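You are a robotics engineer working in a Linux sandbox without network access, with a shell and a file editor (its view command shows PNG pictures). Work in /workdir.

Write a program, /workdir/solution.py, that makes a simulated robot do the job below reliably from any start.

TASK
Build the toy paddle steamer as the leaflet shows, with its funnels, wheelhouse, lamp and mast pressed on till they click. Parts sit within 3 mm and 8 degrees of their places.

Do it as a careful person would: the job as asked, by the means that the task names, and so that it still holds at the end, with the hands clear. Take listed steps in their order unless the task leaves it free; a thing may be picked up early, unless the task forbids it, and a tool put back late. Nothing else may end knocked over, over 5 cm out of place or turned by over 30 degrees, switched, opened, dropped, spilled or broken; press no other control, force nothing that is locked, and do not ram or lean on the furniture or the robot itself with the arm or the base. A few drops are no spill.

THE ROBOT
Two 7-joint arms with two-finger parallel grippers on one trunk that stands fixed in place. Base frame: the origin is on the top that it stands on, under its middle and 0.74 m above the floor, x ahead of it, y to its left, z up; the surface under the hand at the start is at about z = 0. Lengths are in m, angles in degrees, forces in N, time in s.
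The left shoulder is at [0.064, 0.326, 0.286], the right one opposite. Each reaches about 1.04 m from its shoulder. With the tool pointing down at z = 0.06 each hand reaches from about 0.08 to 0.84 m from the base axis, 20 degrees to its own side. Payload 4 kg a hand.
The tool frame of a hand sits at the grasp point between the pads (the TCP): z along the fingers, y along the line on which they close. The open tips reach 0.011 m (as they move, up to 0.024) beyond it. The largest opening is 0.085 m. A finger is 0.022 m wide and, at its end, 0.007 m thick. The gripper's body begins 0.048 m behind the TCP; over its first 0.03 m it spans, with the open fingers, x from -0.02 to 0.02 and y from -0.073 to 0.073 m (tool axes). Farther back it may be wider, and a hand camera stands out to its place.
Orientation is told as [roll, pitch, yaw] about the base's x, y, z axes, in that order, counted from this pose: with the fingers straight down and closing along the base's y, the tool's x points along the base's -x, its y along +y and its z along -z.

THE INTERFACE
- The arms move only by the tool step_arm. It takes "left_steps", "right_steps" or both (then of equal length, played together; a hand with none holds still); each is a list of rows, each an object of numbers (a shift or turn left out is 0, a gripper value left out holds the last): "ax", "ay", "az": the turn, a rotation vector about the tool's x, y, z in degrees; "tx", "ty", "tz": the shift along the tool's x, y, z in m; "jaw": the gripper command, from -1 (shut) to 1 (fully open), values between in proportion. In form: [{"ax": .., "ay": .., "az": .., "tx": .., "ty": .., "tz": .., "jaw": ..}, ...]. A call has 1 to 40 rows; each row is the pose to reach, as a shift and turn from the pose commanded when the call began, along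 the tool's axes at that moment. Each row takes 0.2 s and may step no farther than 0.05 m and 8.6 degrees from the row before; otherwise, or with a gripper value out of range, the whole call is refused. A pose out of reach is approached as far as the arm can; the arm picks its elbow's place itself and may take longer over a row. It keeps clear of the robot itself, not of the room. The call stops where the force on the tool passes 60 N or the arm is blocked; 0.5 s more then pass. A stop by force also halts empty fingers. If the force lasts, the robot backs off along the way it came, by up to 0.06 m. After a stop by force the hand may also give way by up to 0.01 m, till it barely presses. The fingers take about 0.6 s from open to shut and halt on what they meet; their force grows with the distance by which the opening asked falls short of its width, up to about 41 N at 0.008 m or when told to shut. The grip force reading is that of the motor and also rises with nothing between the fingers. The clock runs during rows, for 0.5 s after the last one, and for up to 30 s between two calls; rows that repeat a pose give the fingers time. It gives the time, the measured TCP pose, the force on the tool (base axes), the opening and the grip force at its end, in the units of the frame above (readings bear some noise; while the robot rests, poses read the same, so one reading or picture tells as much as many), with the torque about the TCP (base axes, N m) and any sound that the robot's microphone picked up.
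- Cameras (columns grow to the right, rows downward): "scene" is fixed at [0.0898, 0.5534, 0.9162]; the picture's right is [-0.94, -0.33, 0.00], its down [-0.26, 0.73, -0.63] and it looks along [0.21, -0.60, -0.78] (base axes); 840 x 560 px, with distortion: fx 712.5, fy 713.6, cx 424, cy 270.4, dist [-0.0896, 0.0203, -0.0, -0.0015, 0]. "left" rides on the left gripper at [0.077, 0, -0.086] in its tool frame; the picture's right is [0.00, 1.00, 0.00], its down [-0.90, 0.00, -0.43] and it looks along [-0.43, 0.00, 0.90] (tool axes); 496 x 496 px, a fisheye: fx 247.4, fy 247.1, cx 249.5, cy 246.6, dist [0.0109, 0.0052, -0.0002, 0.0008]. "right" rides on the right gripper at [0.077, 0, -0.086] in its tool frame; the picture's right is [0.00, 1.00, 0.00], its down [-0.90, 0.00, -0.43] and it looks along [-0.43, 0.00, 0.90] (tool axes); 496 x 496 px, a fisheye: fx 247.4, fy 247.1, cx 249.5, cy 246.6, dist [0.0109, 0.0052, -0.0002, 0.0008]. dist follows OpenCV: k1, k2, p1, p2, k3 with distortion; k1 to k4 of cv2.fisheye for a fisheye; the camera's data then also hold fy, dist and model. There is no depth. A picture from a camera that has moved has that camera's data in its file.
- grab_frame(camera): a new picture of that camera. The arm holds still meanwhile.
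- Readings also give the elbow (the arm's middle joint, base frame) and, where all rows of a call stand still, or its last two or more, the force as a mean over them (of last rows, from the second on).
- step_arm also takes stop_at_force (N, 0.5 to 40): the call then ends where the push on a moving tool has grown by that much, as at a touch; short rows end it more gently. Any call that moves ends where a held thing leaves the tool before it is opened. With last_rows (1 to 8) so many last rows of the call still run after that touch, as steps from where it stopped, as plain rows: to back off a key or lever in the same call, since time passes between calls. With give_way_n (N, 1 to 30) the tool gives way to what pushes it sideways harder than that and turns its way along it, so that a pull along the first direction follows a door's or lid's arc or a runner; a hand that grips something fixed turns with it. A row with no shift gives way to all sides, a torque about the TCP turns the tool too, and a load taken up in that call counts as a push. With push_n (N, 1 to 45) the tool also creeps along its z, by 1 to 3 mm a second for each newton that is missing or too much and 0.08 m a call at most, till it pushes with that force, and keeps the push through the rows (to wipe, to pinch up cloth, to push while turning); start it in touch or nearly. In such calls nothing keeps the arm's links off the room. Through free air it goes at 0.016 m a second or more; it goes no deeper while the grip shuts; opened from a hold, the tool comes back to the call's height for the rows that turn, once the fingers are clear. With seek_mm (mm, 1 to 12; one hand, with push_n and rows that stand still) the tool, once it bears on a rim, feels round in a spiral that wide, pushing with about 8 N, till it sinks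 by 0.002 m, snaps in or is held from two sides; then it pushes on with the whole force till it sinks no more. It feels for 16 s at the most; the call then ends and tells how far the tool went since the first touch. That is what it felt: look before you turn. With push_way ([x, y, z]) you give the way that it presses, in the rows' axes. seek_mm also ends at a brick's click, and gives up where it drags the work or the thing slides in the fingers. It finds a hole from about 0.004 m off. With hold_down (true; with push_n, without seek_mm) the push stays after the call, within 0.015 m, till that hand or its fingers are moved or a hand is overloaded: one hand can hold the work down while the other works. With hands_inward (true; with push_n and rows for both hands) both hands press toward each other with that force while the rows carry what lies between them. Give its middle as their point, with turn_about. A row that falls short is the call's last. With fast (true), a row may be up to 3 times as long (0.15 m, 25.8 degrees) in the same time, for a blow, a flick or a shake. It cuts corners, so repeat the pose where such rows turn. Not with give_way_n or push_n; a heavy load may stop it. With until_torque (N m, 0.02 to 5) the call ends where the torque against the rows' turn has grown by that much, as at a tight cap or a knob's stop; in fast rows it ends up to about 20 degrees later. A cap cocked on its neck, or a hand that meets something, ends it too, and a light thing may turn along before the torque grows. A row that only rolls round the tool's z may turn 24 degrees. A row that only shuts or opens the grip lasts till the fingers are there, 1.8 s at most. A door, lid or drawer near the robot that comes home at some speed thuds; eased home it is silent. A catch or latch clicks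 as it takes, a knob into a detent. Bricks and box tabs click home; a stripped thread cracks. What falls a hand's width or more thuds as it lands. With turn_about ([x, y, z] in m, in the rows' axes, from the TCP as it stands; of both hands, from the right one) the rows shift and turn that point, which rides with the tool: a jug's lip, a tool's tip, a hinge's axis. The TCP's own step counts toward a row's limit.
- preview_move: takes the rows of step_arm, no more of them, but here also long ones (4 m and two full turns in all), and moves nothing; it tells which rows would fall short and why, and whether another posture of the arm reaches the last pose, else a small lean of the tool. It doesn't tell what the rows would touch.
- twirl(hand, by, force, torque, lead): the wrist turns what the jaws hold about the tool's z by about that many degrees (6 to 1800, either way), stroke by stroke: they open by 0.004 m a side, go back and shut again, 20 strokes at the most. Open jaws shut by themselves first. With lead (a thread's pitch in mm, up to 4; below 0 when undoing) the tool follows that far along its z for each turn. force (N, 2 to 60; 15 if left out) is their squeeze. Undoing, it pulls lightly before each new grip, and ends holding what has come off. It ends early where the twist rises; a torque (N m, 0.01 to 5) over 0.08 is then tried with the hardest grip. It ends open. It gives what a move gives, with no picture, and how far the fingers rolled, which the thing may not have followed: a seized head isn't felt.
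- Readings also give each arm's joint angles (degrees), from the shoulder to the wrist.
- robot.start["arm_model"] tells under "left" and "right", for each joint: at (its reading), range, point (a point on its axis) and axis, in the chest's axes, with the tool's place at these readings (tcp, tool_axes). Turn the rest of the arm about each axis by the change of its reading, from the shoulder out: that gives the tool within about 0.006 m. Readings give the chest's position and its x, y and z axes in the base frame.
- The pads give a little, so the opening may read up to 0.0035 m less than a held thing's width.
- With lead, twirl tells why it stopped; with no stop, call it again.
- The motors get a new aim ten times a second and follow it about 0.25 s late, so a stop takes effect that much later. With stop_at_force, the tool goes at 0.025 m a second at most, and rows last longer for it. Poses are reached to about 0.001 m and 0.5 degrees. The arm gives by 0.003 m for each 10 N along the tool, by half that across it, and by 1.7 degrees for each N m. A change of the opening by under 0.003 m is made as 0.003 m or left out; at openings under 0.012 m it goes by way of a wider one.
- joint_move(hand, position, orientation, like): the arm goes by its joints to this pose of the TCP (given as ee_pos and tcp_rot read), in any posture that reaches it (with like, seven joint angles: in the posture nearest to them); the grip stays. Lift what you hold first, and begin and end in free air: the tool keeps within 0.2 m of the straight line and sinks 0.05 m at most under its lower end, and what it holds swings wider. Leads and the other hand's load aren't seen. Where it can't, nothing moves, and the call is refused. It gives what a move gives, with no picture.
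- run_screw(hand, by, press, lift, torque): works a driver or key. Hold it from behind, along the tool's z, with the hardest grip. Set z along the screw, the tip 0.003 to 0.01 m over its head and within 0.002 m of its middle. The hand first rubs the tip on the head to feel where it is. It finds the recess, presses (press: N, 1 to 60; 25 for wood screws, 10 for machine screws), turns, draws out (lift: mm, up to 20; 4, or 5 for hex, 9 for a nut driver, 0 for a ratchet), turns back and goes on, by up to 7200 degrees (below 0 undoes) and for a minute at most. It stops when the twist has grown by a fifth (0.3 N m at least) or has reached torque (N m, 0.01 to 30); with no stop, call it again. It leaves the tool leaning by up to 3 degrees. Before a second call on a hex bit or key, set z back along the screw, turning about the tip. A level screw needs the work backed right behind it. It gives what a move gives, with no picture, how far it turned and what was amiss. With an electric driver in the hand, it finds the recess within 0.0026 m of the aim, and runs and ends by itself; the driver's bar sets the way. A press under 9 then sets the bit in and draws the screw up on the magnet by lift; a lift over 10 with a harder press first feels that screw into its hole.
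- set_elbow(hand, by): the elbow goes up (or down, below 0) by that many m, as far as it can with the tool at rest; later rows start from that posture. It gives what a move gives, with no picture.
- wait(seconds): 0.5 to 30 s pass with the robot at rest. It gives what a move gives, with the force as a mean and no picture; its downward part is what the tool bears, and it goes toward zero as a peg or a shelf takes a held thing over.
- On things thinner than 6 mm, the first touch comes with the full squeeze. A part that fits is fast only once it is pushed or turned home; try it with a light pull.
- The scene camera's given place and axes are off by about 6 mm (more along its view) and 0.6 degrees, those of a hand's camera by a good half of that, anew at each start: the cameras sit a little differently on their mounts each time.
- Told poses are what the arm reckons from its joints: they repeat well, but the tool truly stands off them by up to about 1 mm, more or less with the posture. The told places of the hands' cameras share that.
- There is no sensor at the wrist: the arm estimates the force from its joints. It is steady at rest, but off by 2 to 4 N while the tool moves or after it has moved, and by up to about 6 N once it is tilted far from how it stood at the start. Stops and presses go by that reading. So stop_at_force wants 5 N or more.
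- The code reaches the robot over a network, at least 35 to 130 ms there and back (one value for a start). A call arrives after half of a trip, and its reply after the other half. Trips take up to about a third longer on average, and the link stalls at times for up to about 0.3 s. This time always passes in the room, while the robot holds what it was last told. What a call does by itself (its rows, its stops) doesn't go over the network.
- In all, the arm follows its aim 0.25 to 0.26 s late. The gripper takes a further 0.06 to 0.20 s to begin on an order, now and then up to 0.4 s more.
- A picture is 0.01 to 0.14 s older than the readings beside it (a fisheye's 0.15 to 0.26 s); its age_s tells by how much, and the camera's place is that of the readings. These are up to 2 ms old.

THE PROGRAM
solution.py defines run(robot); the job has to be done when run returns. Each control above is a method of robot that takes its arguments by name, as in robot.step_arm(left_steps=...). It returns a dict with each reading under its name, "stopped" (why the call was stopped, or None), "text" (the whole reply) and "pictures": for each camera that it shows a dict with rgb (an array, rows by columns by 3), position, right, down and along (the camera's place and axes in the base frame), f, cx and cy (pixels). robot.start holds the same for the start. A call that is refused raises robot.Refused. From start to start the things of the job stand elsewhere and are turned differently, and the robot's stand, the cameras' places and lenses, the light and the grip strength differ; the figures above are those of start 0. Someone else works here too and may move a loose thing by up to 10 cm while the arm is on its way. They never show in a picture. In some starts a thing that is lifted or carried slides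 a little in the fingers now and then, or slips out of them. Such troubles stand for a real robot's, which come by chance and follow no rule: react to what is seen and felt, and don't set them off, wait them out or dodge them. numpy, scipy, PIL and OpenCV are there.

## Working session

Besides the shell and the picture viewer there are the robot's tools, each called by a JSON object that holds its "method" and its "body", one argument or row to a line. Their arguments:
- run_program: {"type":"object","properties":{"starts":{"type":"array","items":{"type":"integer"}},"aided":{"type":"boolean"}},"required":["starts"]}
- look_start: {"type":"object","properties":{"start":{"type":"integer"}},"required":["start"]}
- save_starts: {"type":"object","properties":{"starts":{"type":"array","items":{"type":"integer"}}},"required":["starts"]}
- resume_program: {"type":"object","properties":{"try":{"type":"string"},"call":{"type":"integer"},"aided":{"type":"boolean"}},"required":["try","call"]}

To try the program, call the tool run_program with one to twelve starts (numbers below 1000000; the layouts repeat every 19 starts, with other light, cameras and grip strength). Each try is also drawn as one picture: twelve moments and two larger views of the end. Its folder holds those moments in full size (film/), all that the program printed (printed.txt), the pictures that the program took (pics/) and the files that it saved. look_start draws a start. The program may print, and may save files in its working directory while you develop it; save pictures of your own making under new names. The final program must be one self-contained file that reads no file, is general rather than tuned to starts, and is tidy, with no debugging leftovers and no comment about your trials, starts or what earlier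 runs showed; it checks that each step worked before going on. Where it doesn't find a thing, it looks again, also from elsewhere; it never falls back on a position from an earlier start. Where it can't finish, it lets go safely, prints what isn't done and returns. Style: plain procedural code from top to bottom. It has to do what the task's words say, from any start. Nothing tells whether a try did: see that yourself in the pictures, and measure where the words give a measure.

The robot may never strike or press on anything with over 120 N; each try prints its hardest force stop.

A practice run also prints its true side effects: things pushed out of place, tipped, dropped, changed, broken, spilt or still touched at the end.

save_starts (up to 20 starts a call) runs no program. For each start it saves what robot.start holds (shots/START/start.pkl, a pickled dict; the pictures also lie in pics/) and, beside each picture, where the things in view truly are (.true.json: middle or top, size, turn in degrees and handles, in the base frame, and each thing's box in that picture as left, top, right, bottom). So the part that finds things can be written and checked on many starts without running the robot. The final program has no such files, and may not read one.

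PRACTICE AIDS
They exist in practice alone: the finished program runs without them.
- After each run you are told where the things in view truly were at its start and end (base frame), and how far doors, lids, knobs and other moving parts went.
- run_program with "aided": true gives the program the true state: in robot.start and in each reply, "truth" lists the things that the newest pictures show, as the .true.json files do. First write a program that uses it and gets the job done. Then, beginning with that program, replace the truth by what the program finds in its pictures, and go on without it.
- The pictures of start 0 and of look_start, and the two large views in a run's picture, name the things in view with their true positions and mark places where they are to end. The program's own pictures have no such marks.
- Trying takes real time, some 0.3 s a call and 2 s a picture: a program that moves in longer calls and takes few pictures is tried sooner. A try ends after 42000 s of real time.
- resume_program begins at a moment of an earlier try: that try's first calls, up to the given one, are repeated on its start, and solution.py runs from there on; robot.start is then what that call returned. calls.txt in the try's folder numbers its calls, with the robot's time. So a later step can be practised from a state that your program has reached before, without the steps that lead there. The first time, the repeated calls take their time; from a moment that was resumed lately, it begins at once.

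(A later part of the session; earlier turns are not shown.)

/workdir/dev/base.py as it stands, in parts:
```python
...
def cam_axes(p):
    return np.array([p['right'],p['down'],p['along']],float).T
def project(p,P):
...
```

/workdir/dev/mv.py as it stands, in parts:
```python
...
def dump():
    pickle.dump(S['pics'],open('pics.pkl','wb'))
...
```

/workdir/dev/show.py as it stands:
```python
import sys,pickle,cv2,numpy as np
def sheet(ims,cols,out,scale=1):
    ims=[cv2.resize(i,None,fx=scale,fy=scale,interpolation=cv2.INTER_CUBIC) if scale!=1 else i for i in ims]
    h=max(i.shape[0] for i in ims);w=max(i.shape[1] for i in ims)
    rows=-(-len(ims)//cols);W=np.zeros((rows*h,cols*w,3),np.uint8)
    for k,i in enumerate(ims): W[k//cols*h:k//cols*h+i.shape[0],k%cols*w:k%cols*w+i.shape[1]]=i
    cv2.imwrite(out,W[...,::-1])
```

{"method": "run_program", "body": {
  "starts": [0]
}}

```text
start 0: the program ran to its end; ended at 523 s after 205 calls; force stops 0; side effects: none; picture: runs/004_start0/film.png
truly, at the start (base frame, m): paddle wheel axle middle [0.271, 0.216, 0.037], turned 93.0 degrees; main deck middle [0.455, -0.025, 0.025], turned -90.0 degrees; boat saloon middle [0.25, -0.02, 0.022], turned -90.0 degrees; upper deck middle [0.231, -0.327, 0.018], turned 115.0 degrees; funnel top middle [0.465, 0.363, 0.006], turned 30.0 degrees; funnel top middle [0.383, -0.247, 0.015], turned -78.0 degrees; wheelhouse roof middle [0.219, 0.289, 0.014], turned -124.0 degrees; lifeboat middle [0.269, -0.144, 0.016], turned 53.0 degrees; lifebuoy ring middle [0.284, 0.103, 0.014], turned 102.0 degrees; lifebuoy ring middle [0.328, -0.199, 0.014], turned -55.0 degrees; cargo barrel middle [0.384, -0.379, 0.019], turned 125.0 degrees; boat flag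 middle [0.313, -0.328, 0.019], turned -86.0 degrees; boat funnel middle [0.41, 0.18, 0.021], turned -31.0 degrees; boat funnel middle [0.415, -0.199, 0.021], turned 114.0 degrees; boat wheelhouse middle [0.434, 0.238, 0.024], turned -168.0 degrees; boat lamp middle [0.491, 0.138, 0.017], turned 159.0 degrees
truly, at the end (base frame, m): paddle wheel axle middle [0.271, 0.216, 0.037], turned 93.0 degrees; main deck middle [0.455, -0.025, 0.025], turned -90.0 degrees; boat saloon middle [0.25, -0.02, 0.022], turned -90.0 degrees; funnel top middle [0.465, 0.363, 0.006], turned 30.0 degrees; funnel top middle [0.383, -0.247, 0.015], turned -78.0 degrees; wheelhouse roof middle [0.219, 0.289, 0.014], turned -124.0 degrees; lifeboat middle [0.269, -0.144, 0.016], turned 53.0 degrees; lifebuoy ring middle [0.284, 0.103, 0.014], turned 102.0 degrees; lifebuoy ring middle [0.328, -0.199, 0.014], turned -55.0 degrees; boat funnel middle [0.41, 0.18, 0.021], turned -31.0 degrees; boat funnel middle [0.415, -0.199, 0.021], turned 114.0 degrees; boat wheelhouse middle [0.434, 0.238, 0.024], turned -168.0 degrees; boat lamp middle [0.491, 0.138, 0.017], turned 159.0 degrees; boat hull middle [0.355, -0.026, 0.059], turned -90.0 degrees; grey work board middle [0.355, -0.02, 0.011], turned -90.0 degrees; toy paddle steamer leaflet middle [0.629, -0.001, 0.133], turned -91.0 degrees
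] err [ 1.  -0.7  0.2] [0.07 0.19 0.07] None [174.   7. 180. 139. -11.  53. -57.] [150.   8. 165. 139. -12.  56. -47.] 10.8
move left [0.2225 0.2987 0.0418] err [ 1.8 -0.1 99.8] [0.07 0.19 0.07] None F [-0.8, 1.8, 0.5] w 0.0853 []
move left [0.2225 0.2987 0.19  ] err [ 1.8 -0.5 99.6] [0.22 0.02 0.08] None F [1.2, 0.4, -2.1] w 0.0853 []
jmove left [0.4634 0.3658 0.19  ] err [ 0.4  0.  -0.7] [-0.05  0.09  0.08] None [ -12.   19.    0.  108.  -12.   51. -100.] [-11.  19.   2. 108. -13.  51. -99.] 7.6
move left [0.4634 0.3658 0.0267] err [ 0.4 -0.3 -0.9] [-0.1   0.17  0.07] None F [-0.8, 1.0, -1.1] w 0.0853 []
jmove left [0.33 0.1  0.25] err [ 0.4 -0.2 -0.2] [-0.2  0.1  0.1] None [ 40.  10.   0. 106.   0.  63. 140.] [ 38.  10.  -2. 106.   0.  63. 140.] 12.7
jmove right [ 0.3    -0.0375  0.354 ] err [-0.5 -0.3  0.1] [ 0.2 -0.  -0.3] None [-174.    0. -180.  129.  -69.   67.  -57.] [-133.   -1. -133.  129.  -67.   72.  -55.] 14.2
jmove left [0.33 0.1  0.25] err [ 0.3 -0.2  0. ] [-0.   0.1  0.2] None [ 40.  10.   0. 106.   0.  63.  50.] [ 39.  10.  -1. 106.   0.  64.  49.] 5.7
move left [0.33 0.1  0.25] err [ 0.3 -0.2  0. ] [-0.   0.1  0.1] None F [0.4, 2.0, -2.3] w 0.0256 []
move left [0.33 0.1  0.25] err [ 0.3 -0.2  0. ] [-0.   0.1  0.1] None F [0.3, 2.0, -2.3] w 0.0 []
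move left [0.33 0.1  0.25] err [ 0.3 -0.2  0. ] [-0.   0.1  0.1] None F [0.2, 1.7, -2.0] w 0.0 []
move left [0.33 0.1  0.25] err [ 0.3 -0.2  0. ] [-0.   0.1  0.1] None F [0.4, 1.9, -2.2] w 0.0 []
move left [0.33 0.1  0.25] err [ 0.3 -0.2  0. ] [-0.   0.1  0.1] None F [0.5, 1.8, -2.2] w 0.0 []
move left [0.33 0.1  0.25] err [ 0.3 -0.2  0. ] [-0.   0.1  0.1] None F [0.5, 1.8, -2.3] w 0.0 []
move left [0.33 0.1  0.25] err [ 0.3 -0.2  0. ] [-0.   0.1  0.1] None F [0.4, 1.9, -2.2] w 0.0 []
move left [0.3302 0.1    0.25  ] err [ 0.1 -0.2  0. ] [-0.   0.1  0.1] None F [0.5, 1.7, -2.1] w 0.0 []
move left [0.3304 0.1    0.25  ] err [-0.1 -0.2  0. ] [-0.   0.1  0.1] None F [0.5, 1.9, -2.1] w 0.0 []
move left [0.3306 0.1    0.25  ] err [0.6 0.1 0. ] [-0.   0.1  0.1] None F [-0.2, 1.9, -1.6] w 0.0 []
move left [0.3308 0.1    0.25  ] err [ 0.3  0.  -0.1] [-0.   0.1  0.1] None F [-0.2, 1.7, -1.6] w 0.0 []
move left [0.331 0.1   0.25 ] err [0.1 0.  0. ] [-0.   0.1  0.1] None F [-0.2, 1.7, -1.7] w 0.0 []
move left [0.3312 0.1    0.25  ] err [-0.1  0.   0. ] [-0.   0.1  0.1] None F [-0.1, 2.1, -1.9] w 0.0 []
move left [0.3314 0.1    0.25  ] err [-0.3  0.   0. ] [-0.   0.1  0.1] None F [-0.1, 2.0, -1.7] w 0.0 []
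```

```bash
cd /workdir; grep -v '^move' runs/004_start0/printed.txt | cut -c1-190 | head -24; grep refused runs/004_start0/printed.txt
```

```text
jmove left [0.3 0.5 0.3] err [ 0.3 -0.3  0.4] [-0.1  0.2 -0.3] None [ 145.    1.  180.  109.    0.   72. -145.] [ 115.    2.  156.  109.   -1.   72. -139.] 14.2
jmove right [ 0.2658 -0.02    0.19  ] err [-0.4 -0.1 -0.2] [-0.2 -0.2  0.3] None [ 56.  17.  -0. 110.  -0.  53. 124.] [ 54.  17.  -3. 110.   2.  53. 122.] 2.7
jmove right [ 0.3455 -0.      0.19  ] err [ 0.3 -0.3 -0.1] [ 0.1  0.2 -0.2] None [ 49.  24.   0.  99.  -0.  57. 131.] [ 48.  24.  -2.  99.   0.  57. 130.] 1.3
jmove right [ 0.25   -0.0358  0.19  ] err [0.2 0.2 0.2] [ 0.2 -0.2  0.3] None [ 57.  14.  -0. 114.  -0.  52.  33.] [ 57.  14.  -0. 114.   0.  52.  33.] 5.7
jmove right [0.355  0.0095 0.19  ] err [ 0.2 -0.7 -0.4] [0.  0.2 0. ] None [49. 26. -0. 96. -0. 58. 41.] [48. 26. -1. 96.  0. 58. 41.] 1.5
jmove right [ 0.2342 -0.02    0.19  ] err [-0.1 -0.  -0.1] [-0.1  0.   0. ] None [ 61.  15.  -0. 113.  -0.  52. -61.] [ 62.  15.   2. 113.  -0.  52. -60.] 5.8
jmove right [0.3645 0.     0.19  ] err [ 0.1 -0.  -0.2] [-0.1  0.1  0.1] None [ 47.  26.  -0.  96.  -0.  58. -47.] [ 48.  26.   1.  96.  -1.  58. -46.] 1.6
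jmove right [ 0.25   -0.0042  0.19  ] err [-0.2  0.6  0.3] [-0.1 -0.   0.3] None [  60.   17.   -0.  109.   -0.   53. -150.] [  61.   17.    2.  109.   -0.   53. -149.] 5.8
jmove right [ 0.355  -0.0095  0.19  ] err [ 0.3 -0.4 -0.4] [-0.1  0.1 -0.1] None [  47.   24.   -0.   99.   -0.   57. -137.] [  48.   24.    1.   99.   -0.   57. -137.] 1.4
jmove right [ 0.25   -0.0385  0.19  ] err [-0.1  0.1 -0.4] [-0.1   0.27 -0.07] None [ 40.   5.  -0. 133. -39.  31. -98.] [ 38.   6.  -2. 133. -38.  31. -99.] 2.6
jmove right [ 0.25   -0.0518  0.19  ] err [0.1 0.3 0.2] [ 0.    0.18 -0.12] None [ 38.   4.   0. 134. -39.  32.  84.] [ 32.   4.  -6. 134. -39.  32.  84.] 9.9
jmove right [ 0.2888 -0.0555  0.19  ] err [-0.4  0.2 -0.2] [ 0.06 -0.08 -0.  ] None [ 56.   3.  -0. 136.  21.  19. 145.] [ 45.   3. -11. 135.  24.  19. 143.] 3.8
jmove right [ 0.3155 -0.12    0.19  ] err [ 0.2 -0.5 -0.4] [0.09 0.1  0.13] None [ 55.   5.  -0. 130.  28.  36. 104.] [ 53.   5.  -1. 130.  28.  36. 104.] 2.7
jmove right [0.3155 0.09   0.19  ] err [-0.2 -0.3 -0.5] [-0.  -0.3  0. ] None [70. 27. -0. 98. 25. 51. 95.] [69. 27. -2. 99. 26. 51. 93.] 2.1
jmove right [ 0.4912 -0.1     0.19  ] err [ 0.2  0.4 -0.3] [ 0.2  0.1 -0. ] None [ 28.  30.  -0.  88.  -0.  62. 152.] [ 26.  30.  -3.  88.   1.  62. 151.] 3.6
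jmove right [ 0.455 -0.105  0.19 ] err [0.2 0.1 0. ] [-0.1 -0.2  0.3] None [  30.   26.   -0.   95.   -0.   59. -120.] [  30.   26.    1.   95.   -0.   58. -119.] 14.2
jmove right [0.486 0.06  0.19 ] err [0.3 0.  0.3] [-0.1 -0.1 -0. ] None [ 42.  42.  -0.  67.  -0.  71. 138.] [ 42.  42.  -2.  67.   1.  71. 137.] 13.6
jmove right [0.455 0.07  0.19 ] err [ 0.2 -0.6 -0.1] [0.  0.  0.2] None [45. 40. -0. 71.  0. 69. 45.] [44. 40. -1. 71.  1. 69. 44.] 5.4
jmove right [ 0.2152 -0.327   0.19  ] err [-0.3  0.4  0.1] [ 0.2 -0.1  0.3] None [-179.   12. -180.  141.   -0.   51.   -1.] [-165.   12. -162.  141.    5.   51.    0.] 10.1
jmove right [ 0.2377 -0.3413  0.19  ] err [-0.1  0.1 -0.2] [-0.36  0.06 -0.2 ] None [176.   9. 180. 139.  -0.  50. 119.] [154.  10. 167. 139.  -2.  50. 130.] 14.8
jmove right [ 0.2243 -0.3127  0.19  ] err [-0.  -0.1 -0.4] [ 0.04 -0.09  0.2 ] None [-174.   11.  180.  140.   -0.   51.  -71.] [  7. -11.   2. 140.   0.  50. -71.] 11.3
jmove right [ 0.308 -0.328  0.19 ] err [-0.1  0.1 -0.3] [ 0.1  -0.1  -0.07] None [-124.   13. -135.  141.   22.   35.  153.] [-114.   14. -122.  140.   25.   35.  153.] 11.7
jmove right [ 0.313 -0.333  0.19 ] err [-0.1  0.5  0. ] [-0.  -0.  -0.1] None [-18.   5.   0. 128. -18.  53. -60.] [-20.   5.  -2. 128. -18.  53. -60.] 10.9
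jmove right [ 0.3177 -0.3263  0.19  ] err [0.2 0.1 0.3] [-0.02 -0.22 -0.07] None [  5.  13.  -0. 118.   4.  64.  12.] [  4.  13.  -1. 118.   4.  64.  12.] 4.4
refused right [ 0.26577815 -0.14783965  0.19      ] [-142.    4.  180.  138.   -6.   32. -164.] it found no way there; nothing moved
```

```bash
cd /workdir && python3 - <<'E'
import re
for l in open('runs/004_start0/printed.txt'):
    m=re.search(r'err \[(.*?)\]',l)
    if m and max(abs(float(x)) for x in m.group(1).split())>1.2: print(l[:200].rstrip())
import sys; sys.path.insert(0,'dev')
from show import *
P=pickle.load(open('runs/004_start0/pics.pkl','rb'))
print([(i,p['tag']) for i,p in enumerate(P)])
sheet([p['rgb'] for p in P[-6:]],3,'pics/a.png',1.2)
sheet([p['rgb'] for p in P[8:20]],4,'pics/b.png',1)
E
```

```text
move right [ 0.2152 -0.327   0.0594] err [-0.1 -0.1 96.2] [0.1 0.  0.2] None F [0.1, 0.2, 0.7] w 0.0853 []
move right [ 0.2152 -0.327   0.19  ] err [ 0.4 -0.3 96.9] [ 0.3 -0.1 -0.1] None F [0.5, -0.6, 1.2] w 0.0853 []
move right [ 0.2377 -0.3413  0.0594] err [ 0.7 -0.1 83.7] [0.05 0.36 0.2 ] None F [-0.1, -0.4, -0.5] w 0.0853 []
move right [ 0.2377 -0.3413  0.19  ] err [ 1.5 -0.3 84.2] [ 0.13 -0.05  0.3 ] None F [0.5, 1.3, 0.1] w 0.0853 []
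move right [ 0.2243 -0.3127  0.0594] err [-0.1 -0.  92.5] [0.  0.  0.2] None F [-0.9, -1.4, 1.2] w 0.0853 []
move right [ 0.2243 -0.3127  0.19  ] err [-0.  -0.  92.8] [ 0.04 -0.31 -0.1 ] None F [1.4, -1.6, -0.1] w 0.0853 []
move right [ 0.308  -0.328   0.0404] err [ 9.000e-01 -1.000e-01  1.081e+02] [0.  0.1 0. ] None F [-0.9, 1.1, 1.1] w 0.0853 []
move right [ 0.308 -0.328  0.19 ] err [  1.   -0.5 108.9] [0.1  0.2  0.13] None F [-0.4, -0.5, -1.2] w 0.0853 []
move left [0.2225 0.2987 0.0418] err [ 1.8 -0.1 99.8] [0.07 0.19 0.07] None F [-0.8, 1.8, 0.5] w 0.0853 []
move left [0.2225 0.2987 0.19  ] err [ 1.8 -0.5 99.6] [0.22 0.02 0.08] None F [1.2, 0.4, -2.1] w 0.0853 []
[(0, 'saloon'), (1, 'hull'), (2, 'saloon'), (3, 'hull'), (4, 'saloon'), (5, 'hull'), (6, 'saloon'), (7, 'hull'), (8, 'saloon'), (9, 'saloon'), (10, 'hull'), (11, 'hull'), (12, 'hull'), (13, 'deck'), (14, 'deck'), (15, 'deck'), (16, 'deck'), (17, 'upper'), (18, 'upper'), (19, 'upper'), (20, 'flag'), (21, 'flag'), (22, 'flag'), (23, 'barrel'), (24, 'barrel'), (25, 'mast'), (26, 'mast'), (27, 'funnel'), (28, 'saloon'), (29, 'axle'), (30, 'saloon'), (31, 'axle'), (32, 'saloon'), (33, 'axle'), (34, 'saloon'), (35, 'axle'), (36, 'saloon'), (37, 'hull'), (38, 'house'), (39, 'house'), (40, 'house'), (41, 'lamp'), (42, 'lamp'), (43, 'roof'), (44, 'top'), (45, 'hand'), (46, 'hand'), (47, 'hand'), (48, 'hand'), (49, 'hand'), (50, 'hand')]
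```

View /workdir/pics/a.png

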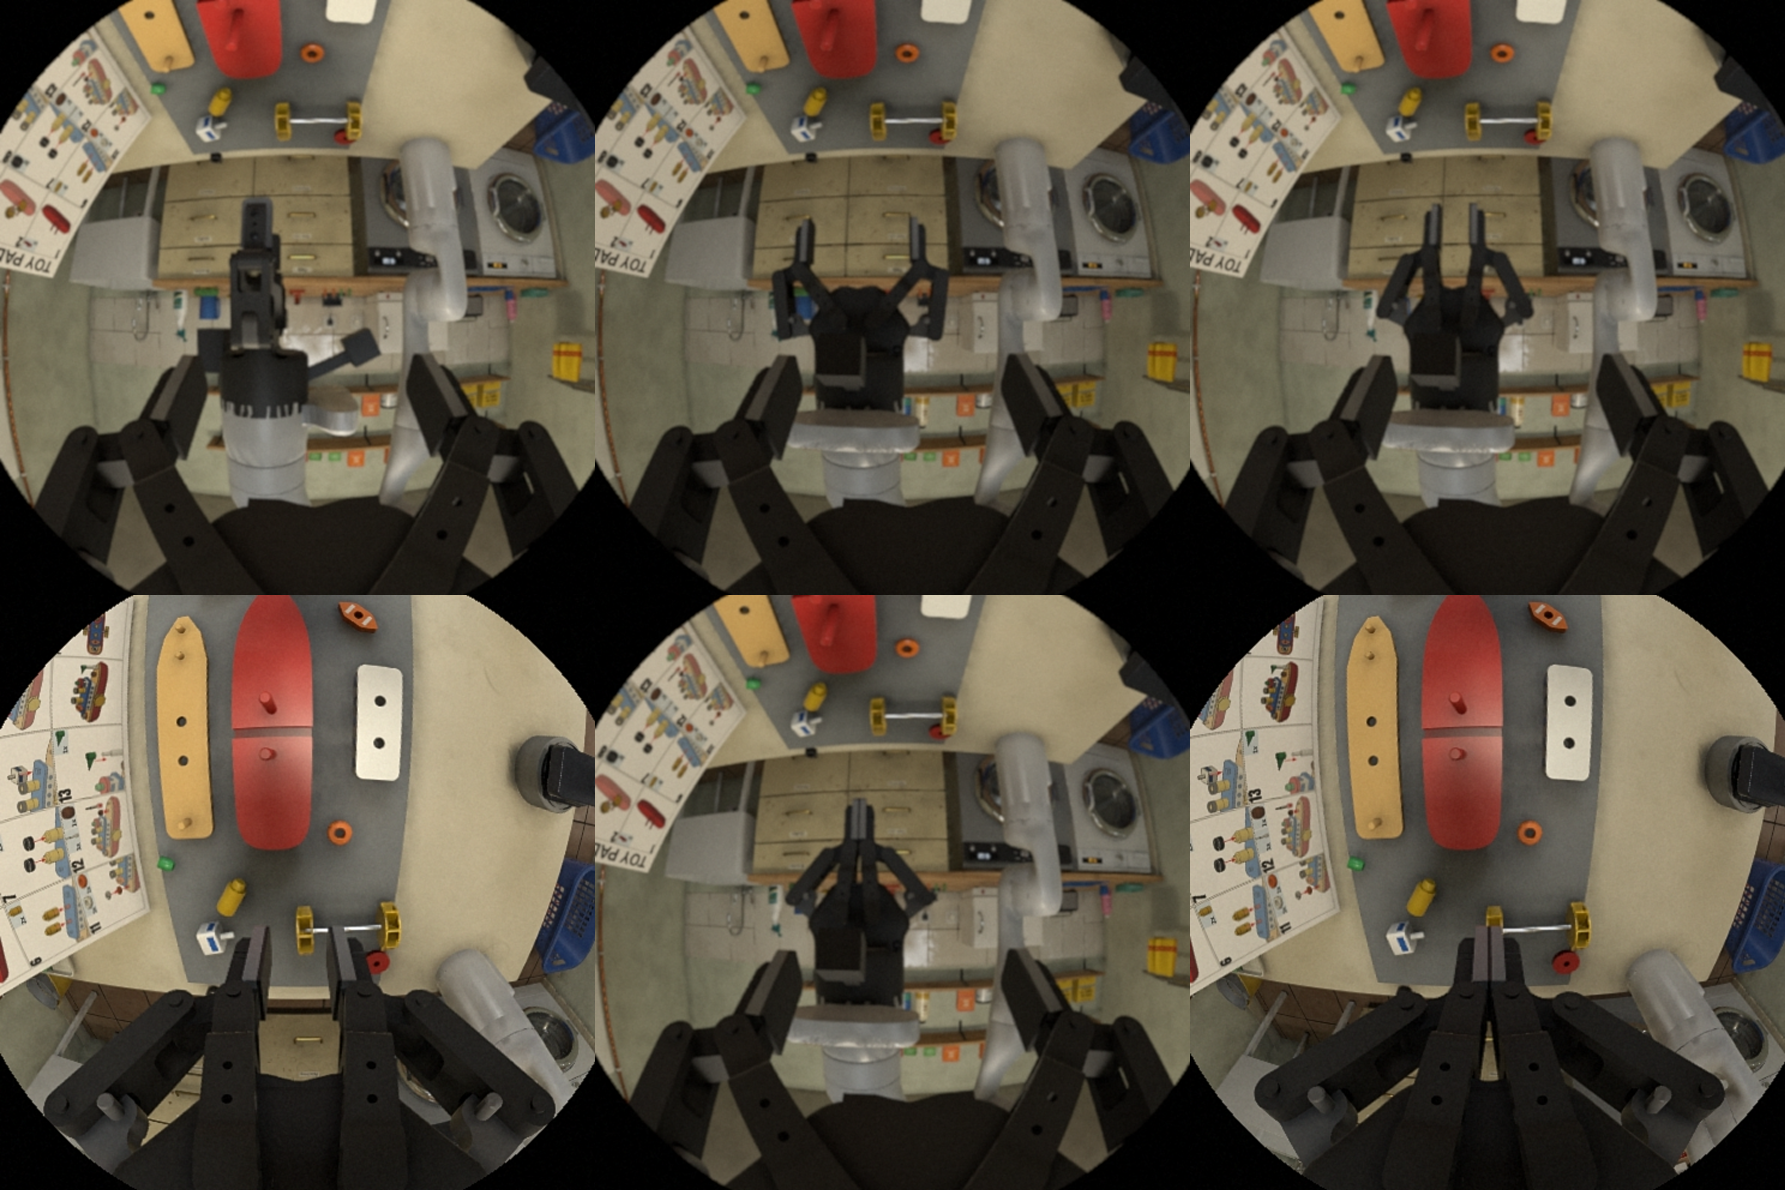

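View /workdir/pics/b.png

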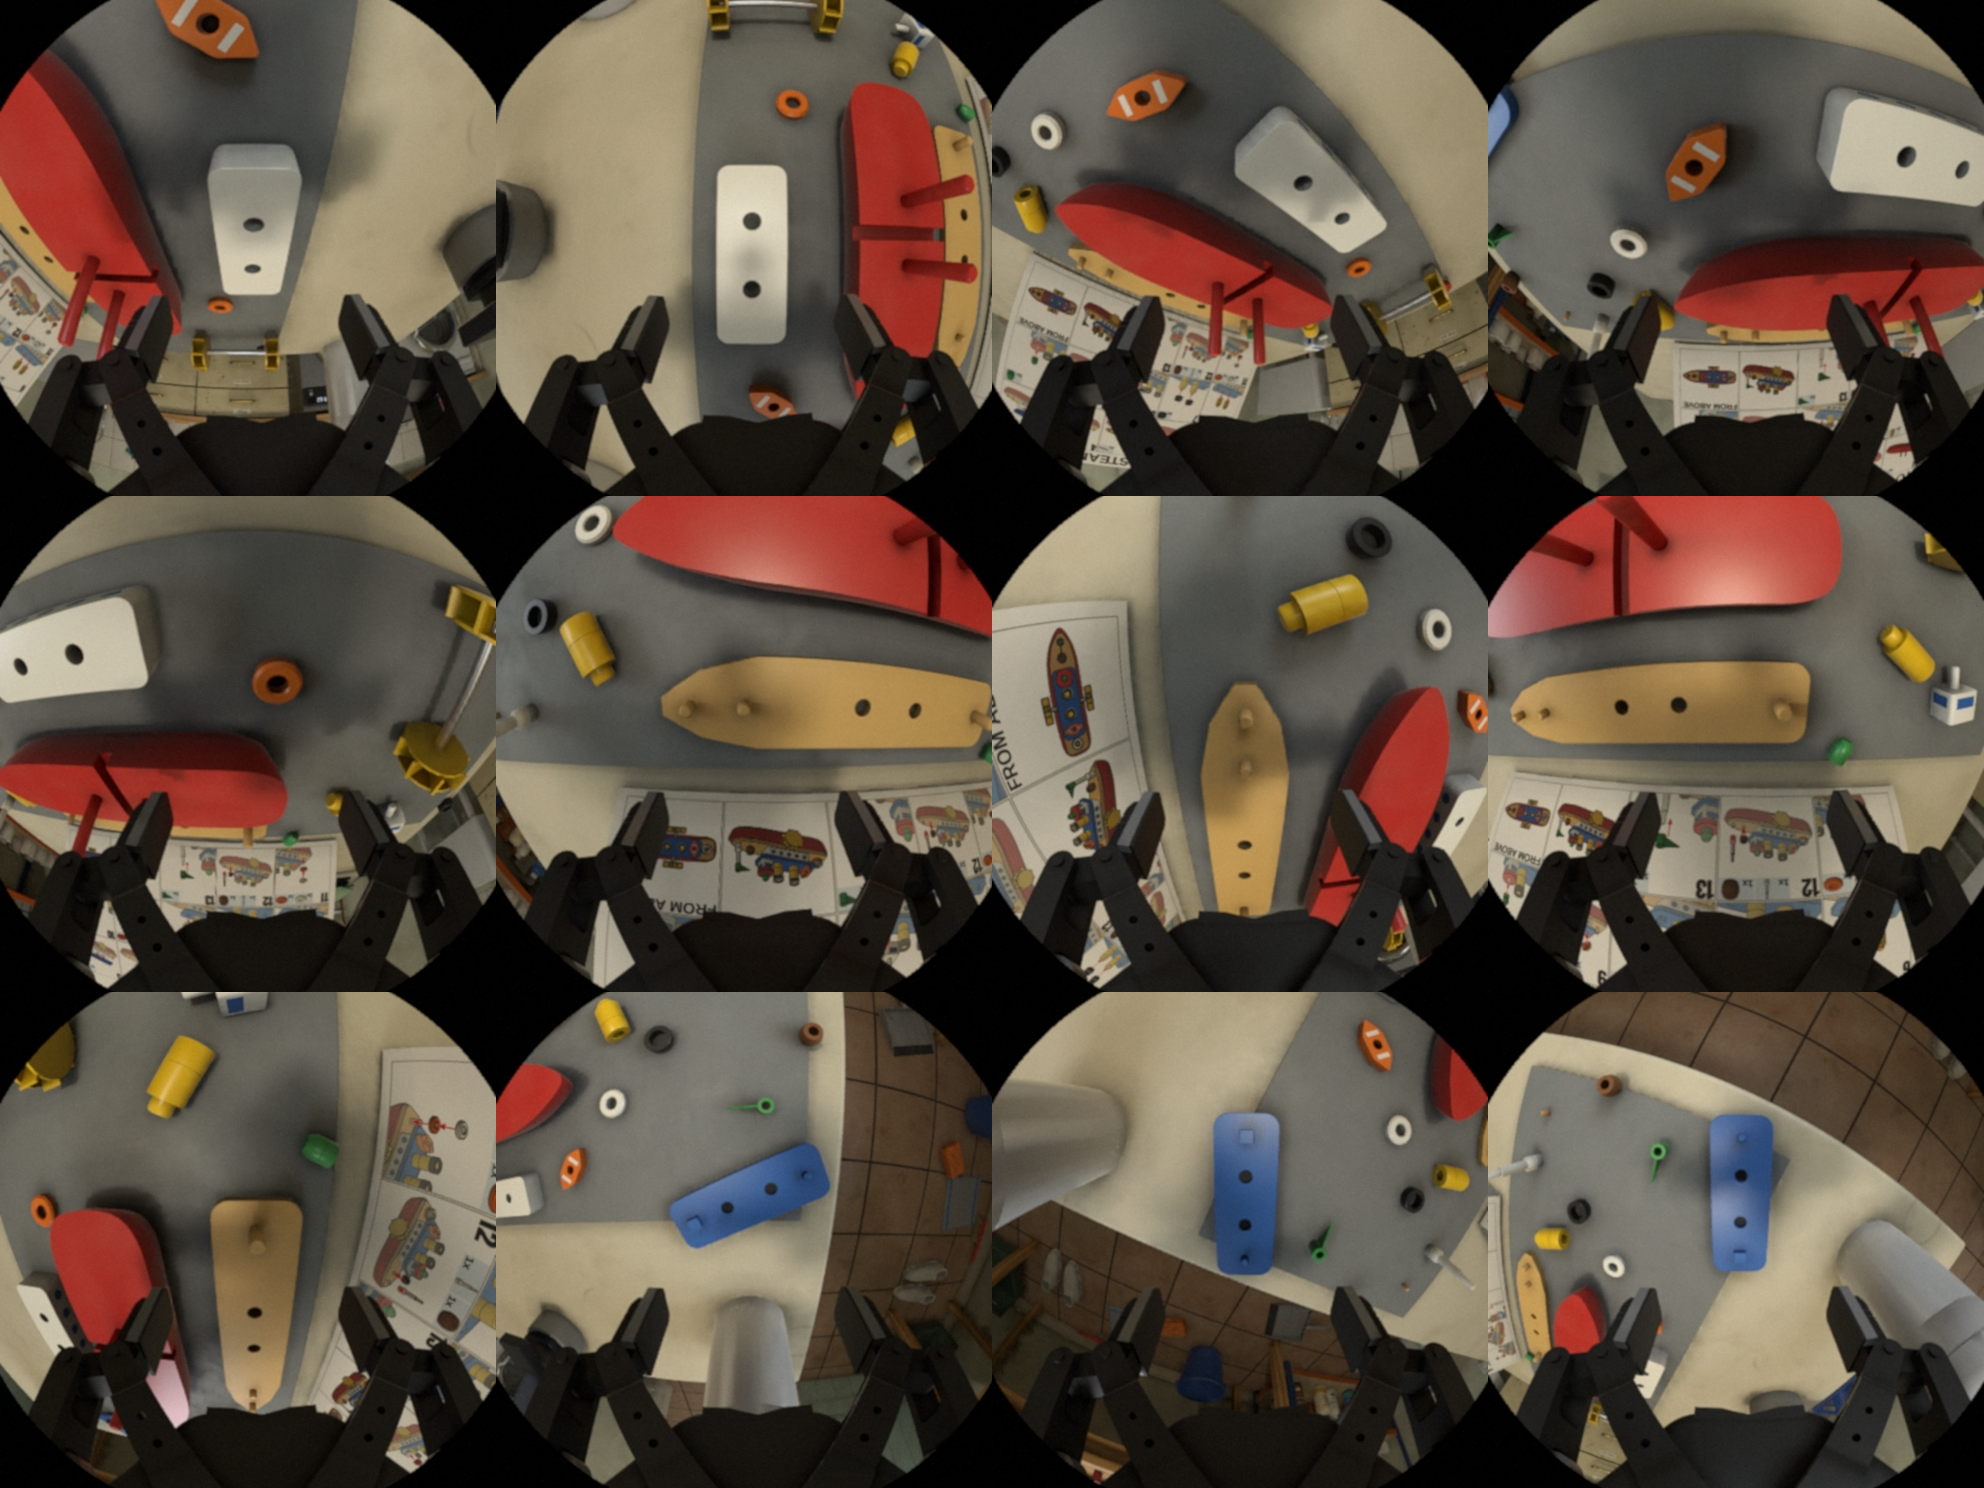

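```bash
cd /workdir && cat >> dev/show.py <<'E'
def virt(p,t,half,n=330):
    o=np.asarray(p['position'],float);a=np.array(t,float)-o;a/=np.linalg.norm(a)
    r=np.cross(a,[0,0,1.]);r/=np.linalg.norm(r);d=np.cross(a,r)
    u,v=np.meshgrid(np.linspace(-half,half,n),np.linspace(-half,half,n))
    return np.array(t)+u[...,None]*r+v[...,None]*d,(o,a,r,d)
def zoom(p,t,half,n=330,label='',pts=None,gain=1.0):
    from base import project
    G,(o,a,r,d)=virt(p,t,half,n)
    uv=project(p,G).astype(np.float32)
    im=cv2.remap(p['rgb'],uv[...,0],uv[...,1],cv2.INTER_CUBIC)
    im=np.clip(im*float(gain),0,255).astype(np.uint8)
    if pts is not None:
        if not isinstance(pts,list): pts=[pts]
        for P,col in zip(pts,[(0,255,255),(255,0,255),(0,255,0),(255,255,0)]*5):
            q=P-o;D=np.linalg.norm(np.array(t)-o)
            for x,y in zip((q@r/(q@a)*D/half+1)*(n-1)/2,(q@d/(q@a)*D/half+1)*(n-1)/2):
                if 0<=x<n-1 and 0<=y<n-1: im[int(y):int(y)+2,int(x):int(x)+2]=col
    cv2.putText(im,str(label),(3,14),0,0.45,(255,255,255),1)
    return im
E
python3 - <<'E'
import sys; sys.path.insert(0,'dev')
from show import *
P=pickle.load(open('runs/004_start0/pics.pkl','rb'))
L=[(21,(0.313,-0.328,0.019),.028),(22,(0.313,-0.328,0.019),.028),(23,(0.384,-0.379,0.019),.02),(24,(0.384,-0.379,0.019),.02),(25,(0.47,-0.3,0.05),.06),(26,(0.47,-0.3,0.05),.06),
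(27,(0.415,-0.199,0.021),.03),(14,(0.415,-0.199,0.021),.03),(27,(0.383,-0.247,0.015),.02),(44,(0.465,0.363,0.006),.02),(11,(0.269,-0.144,0.016),.03),(10,(0.269,-0.144,0.016),.03),
(38,(0.434,0.238,0.024),.035),(39,(0.434,0.238,0.024),.035),(40,(0.434,0.238,0.024),.035),(41,(0.491,0.138,0.017),.018),(42,(0.491,0.138,0.017),.018),(16,(0.491,0.138,0.017),.018),
(43,(0.219,0.289,0.014),.03),(12,(0.284,0.103,0.014),.02),(29,(0.271,0.216,0.037),.075),(31,(0.271,0.216,0.037),.075),(12,(0.321,0.216,0.037),.04),(14,(0.455,-0.12,0.02),.04)]
sheet([zoom(P[i],t,h,320,i,gain=1.3) for i,t,h in L],6,'pics/a.png')
E
```

```text
(no output)
```

View /workdir/pics/a.png

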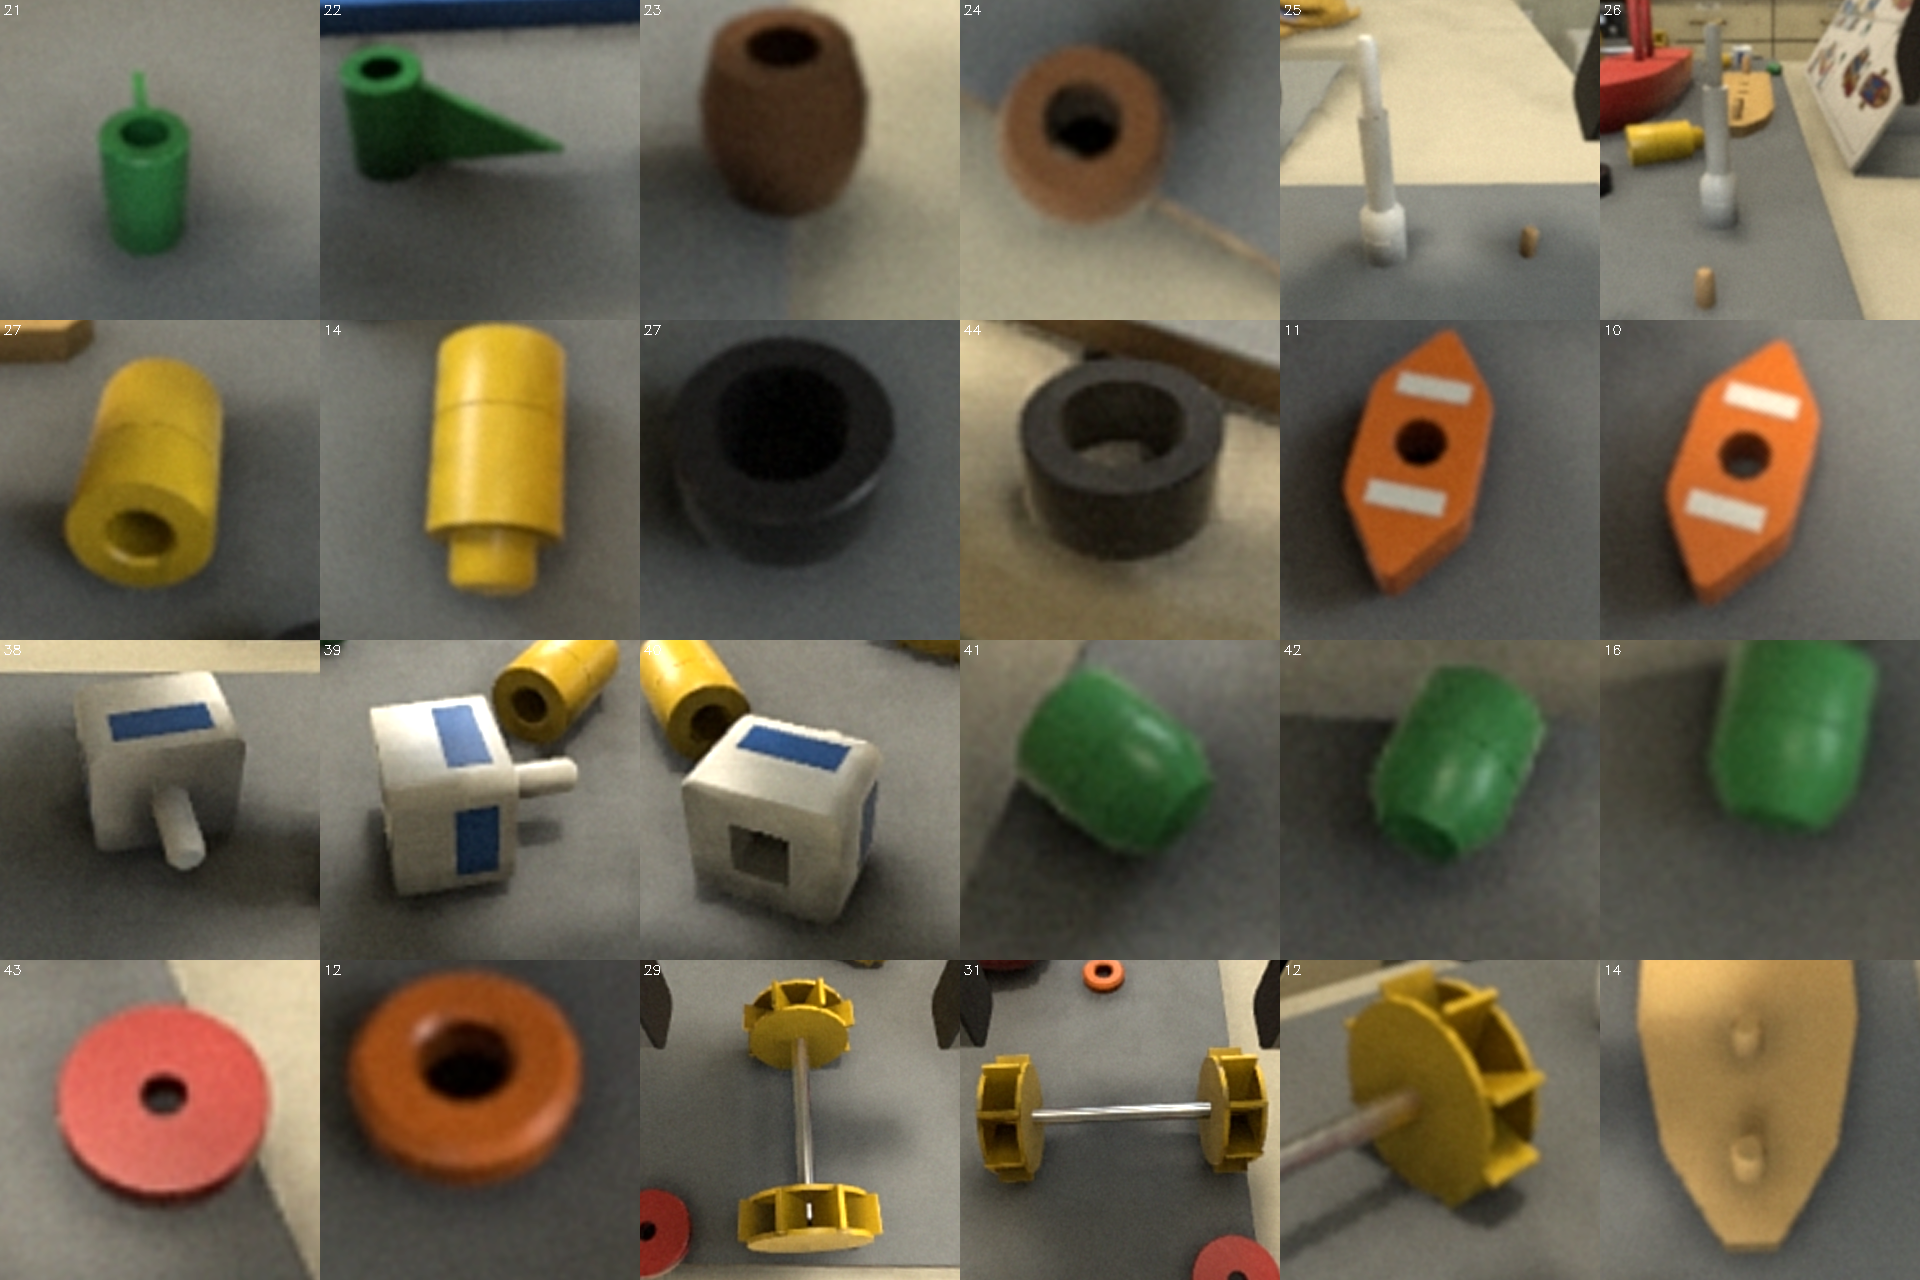

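```bash
cd /workdir && cat > dev/cal0.py <<'E'
import sys; sys.path.insert(0,'dev')
from base import *
from show import *
from scipy.optimize import least_squares
np.set_printoptions(precision=2,suppress=True,linewidth=150)
P=pickle.load(open('runs/004_start0/pics.pkl','rb'))[:45]
F=np.array([(0.25,0.002,0.035),(0.25,-0.042,0.035),(0.455,0.035,0.017),(0.455,-0.009,0.017),(0.269,-0.144,0.022),(0.240,-0.308,0.016),(0.221,-0.348,0.016)])
def find(p,t):
    t=t.copy()
    d=t-p['position']
    if np.linalg.norm(d)>0.27 or -d[2]/np.linalg.norm(d)<0.55: return
    uv=project(p,t)
    if np.hypot(*(uv-248))>235 or uv[1]>290: return
    a=np.linspace(0,2*np.pi,36,endpoint=False);U=np.c_[np.cos(a),np.sin(a),0*a]
    g=np.linspace(-.012,.012,49);G=t+np.stack(np.meshgrid(g,g,[0]),-1)[:,:,0]
    m=project(p,G).astype('f');im=cv2.remap(p['rgb'].max(2).astype('f'),m[...,0],m[...,1],1)
    im=cv2.GaussianBlur(im,(0,0),5)[10:-10,10:-10];t=G[10:-10,10:-10].reshape(-1,3)[im.argmin()]
    for it in range(3):
        r=np.linspace(.002,.009,71)
        m=project(p,t+U[:,None]*r[None,:,None]).astype('f')
        v=cv2.remap(p['rgb'].astype('f').sum(2),m[...,0],m[...,1],cv2.INTER_CUBIC)
        k=cv2.GaussianBlur(np.gradient(v,axis=1),(25,1),4).argmax(1)
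        A=np.c_[U[:,:2],np.ones(36)];s=np.linalg.lstsq(A,r[k],rcond=None)[0];t[:2]+=s[:2]
    e=np.std(A@s-r[k])
    if e<0.00025: return project(p,t),s[2]
obs=[(i,j,find(p,t)) for i,p in enumerate(P) for j,t in enumerate(F)]
obs=[o for o in obs if o[2] is not None];print(len(obs))
def fix(p,x):
    A=cam_axes(p);q=dict(p);q['position']=p['position']+A@x[:3]*1e-3
    q['right'],q['down'],q['along']=(A@Rot.from_rotvec(x[3:6],degrees=True).as_matrix()).T
    q['f']=p['f']+x[6];q['fy']=p['fy']+x[6];return q
for fw in (0.01,10):
  def res(x):
    c={'left':x[:7],'right':x[7:14]};Q=F+x[14:].reshape(-1,3)*1e-3
    return np.r_[np.concatenate([project(fix(P[i],c[P[i]['cam']]),Q[j])-o[0] for i,j,o in obs]),x[:14]*0.02,x[[6,13]]*fw]
  s=least_squares(res,np.zeros(14+F.size),loss='soft_l1');x=s.x
  print(x[:7],x[7:14],np.std(s.fun))
print(np.c_[F*1e3+x[14:].reshape(-1,3),[2e3*np.median([o[1] for i,j,o in obs if j==k]) for k in range(len(F))]])
r=s.fun[:2*len(obs)].reshape(-1,2)
for i in sorted(set(o[0] for o in obs)): print(i,*[f'{o[1]}:{r[k]}' for k,o in enumerate(obs) if o[0]==i])
P=pickle.load(open('runs/004_start0/pics.pkl','rb'))
pickle.dump([fix(p,x[:7] if p['cam']=='left' else x[7:14]) for p in P],open('dev/cal0.pkl','wb'))
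E
python3 dev/cal0.py
```

```text
42
[ 0.24 -2.84 -4.34  0.21  0.33 -0.38  2.25] [-4.08 -6.31  2.86 -0.17  0.22  0.01  0.67] 0.5155215633833199
[ 0.18 -3.05 -2.65  0.12  0.35 -0.35  0.  ] [-4.09 -6.27  3.25 -0.17  0.22  0.01  0.  ] 0.5169514676616935
[[ 250.91    1.17   33.92   11.51]
 [ 250.97  -42.91   33.77   11.52]
 [ 455.93   17.     16.62   11.36]
 [ 456.12  -27.4    16.36   11.37]
 [ 270.23 -145.29   20.65    9.16]
 [ 222.9  -308.51    8.82   11.73]
 [ 255.93 -365.38   32.79   12.02]]
0 0:[-0.33  0.08] 1:[-0.18  0.14] 4:[-0.06  0.13]
1 0:[-0.12  0.17] 1:[-0.26  0.14] 4:[-0.59  0.31]
2 0:[-0.7   0.18] 1:[-0.38 -0.22]
3 0:[ 0.09 -0.24]
4 0:[-0.08  0.84] 1:[-0.44  0.53]
6 0:[ 0.43 -0.09] 1:[0.22 0.11]
7 0:[-0.49  0.  ] 1:[-0.51 -0.05] 2:[ 0.4  -0.26] 3:[ 0.32 -0.25]
8 0:[0.55 1.83] 1:[0.44 2.02]
9 0:[-0.3  -0.72] 1:[-0.23 -0.68]
10 0:[ 0.89 -1.17] 1:[ 0.79 -1.4 ]
11 1:[-0.24 -0.18] 4:[ 0.19 -0.28]
12 0:[ 0.46 -0.56]
13 2:[0.14 0.3 ] 3:[0.14 0.24]
18 5:[-0.  0.]
21 6:[ 0. -0.]
28 0:[-0.4   1.07] 1:[-0.12  0.58] 4:[ 0.04 -0.02]
30 0:[0.83 0.45] 1:[0.43 0.37]
32 0:[ 0.43 -0.95] 1:[ 0.45 -0.81] 4:[-0.11 -0.08]
34 0:[-1.28  0.1 ] 1:[-1.14 -0.5 ]
36 0:[ 0.24 -0.09] 1:[ 0.02 -0.15]
```

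```bash
cd /workdir && cat >> dev/show.py <<'E'
def ortho(p,o,ex,ey,xr,yr,ppm=5,grid=10,gain=1.2,label=''):
    from base import project
    u,v=np.meshgrid(np.arange(xr[0],xr[1],1/ppm),np.arange(yr[1],yr[0],-1/ppm))
    uv=project(p,np.array(o)+1e-3*(u[...,None]*np.array(ex)+v[...,None]*np.array(ey))).astype('f')
    im=np.clip(cv2.remap(p['rgb'],uv[...,0],uv[...,1],cv2.INTER_CUBIC)*float(gain),0,255).astype(np.uint8)
    for x in range(-300,300,grid):
        for y in range(-300,300,grid):
            c=(int((x-xr[0])*ppm),int((yr[1]-y)*ppm))
            cv2.circle(im,c,2 if x==0 or y==0 else 1,(0,255,255) if (x%50 and y%50) else (255,0,255),-1)
    cv2.putText(im,str(label),(3,14),0,0.45,(255,255,255),1)
    return im
E
python3 - <<'E'
import sys; sys.path.insert(0,'dev')
from base import *
from show import *
P=pickle.load(open('dev/cal0.pkl','rb'))
ims=[ortho(P[1],(0.356,0.013,0.043),-Y,X,(-115,195),(-45,45),3),ortho(P[5],(0.356,0.013,0.043),-Y,X,(-115,195),(-45,45),3),
ortho(P[13],(0.456,-0.0052,0.0165),-Y,X,(-115,195),(-45,45),3),ortho(P[15],(0.456,-0.0052,0.0165),-Y,X,(-115,195),(-45,45),3),
ortho(P[10],(0.356,0.013,0.008),-Y,Z,(-115,195),(15,105),3),ortho(P[7],(0.456,-0.0052,0.008),-Y,Z,(-115,195),(-30,60),3)]
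sheet(ims,2,'pics/a.png')
ims=[]
t=np.array([0.33,0.1,0.25])
ims.append(ortho(P[45],t,-X,Z,(-100,110),(-30,200),2.3,gain=2.5))
for i in (46,47,49): ims.append(ortho(P[i],t,X,Z,(-100,110),(-30,200),2.3,gain=2.5))
sheet(ims,4,'pics/b.png')
E
```

```text
(no output)
```

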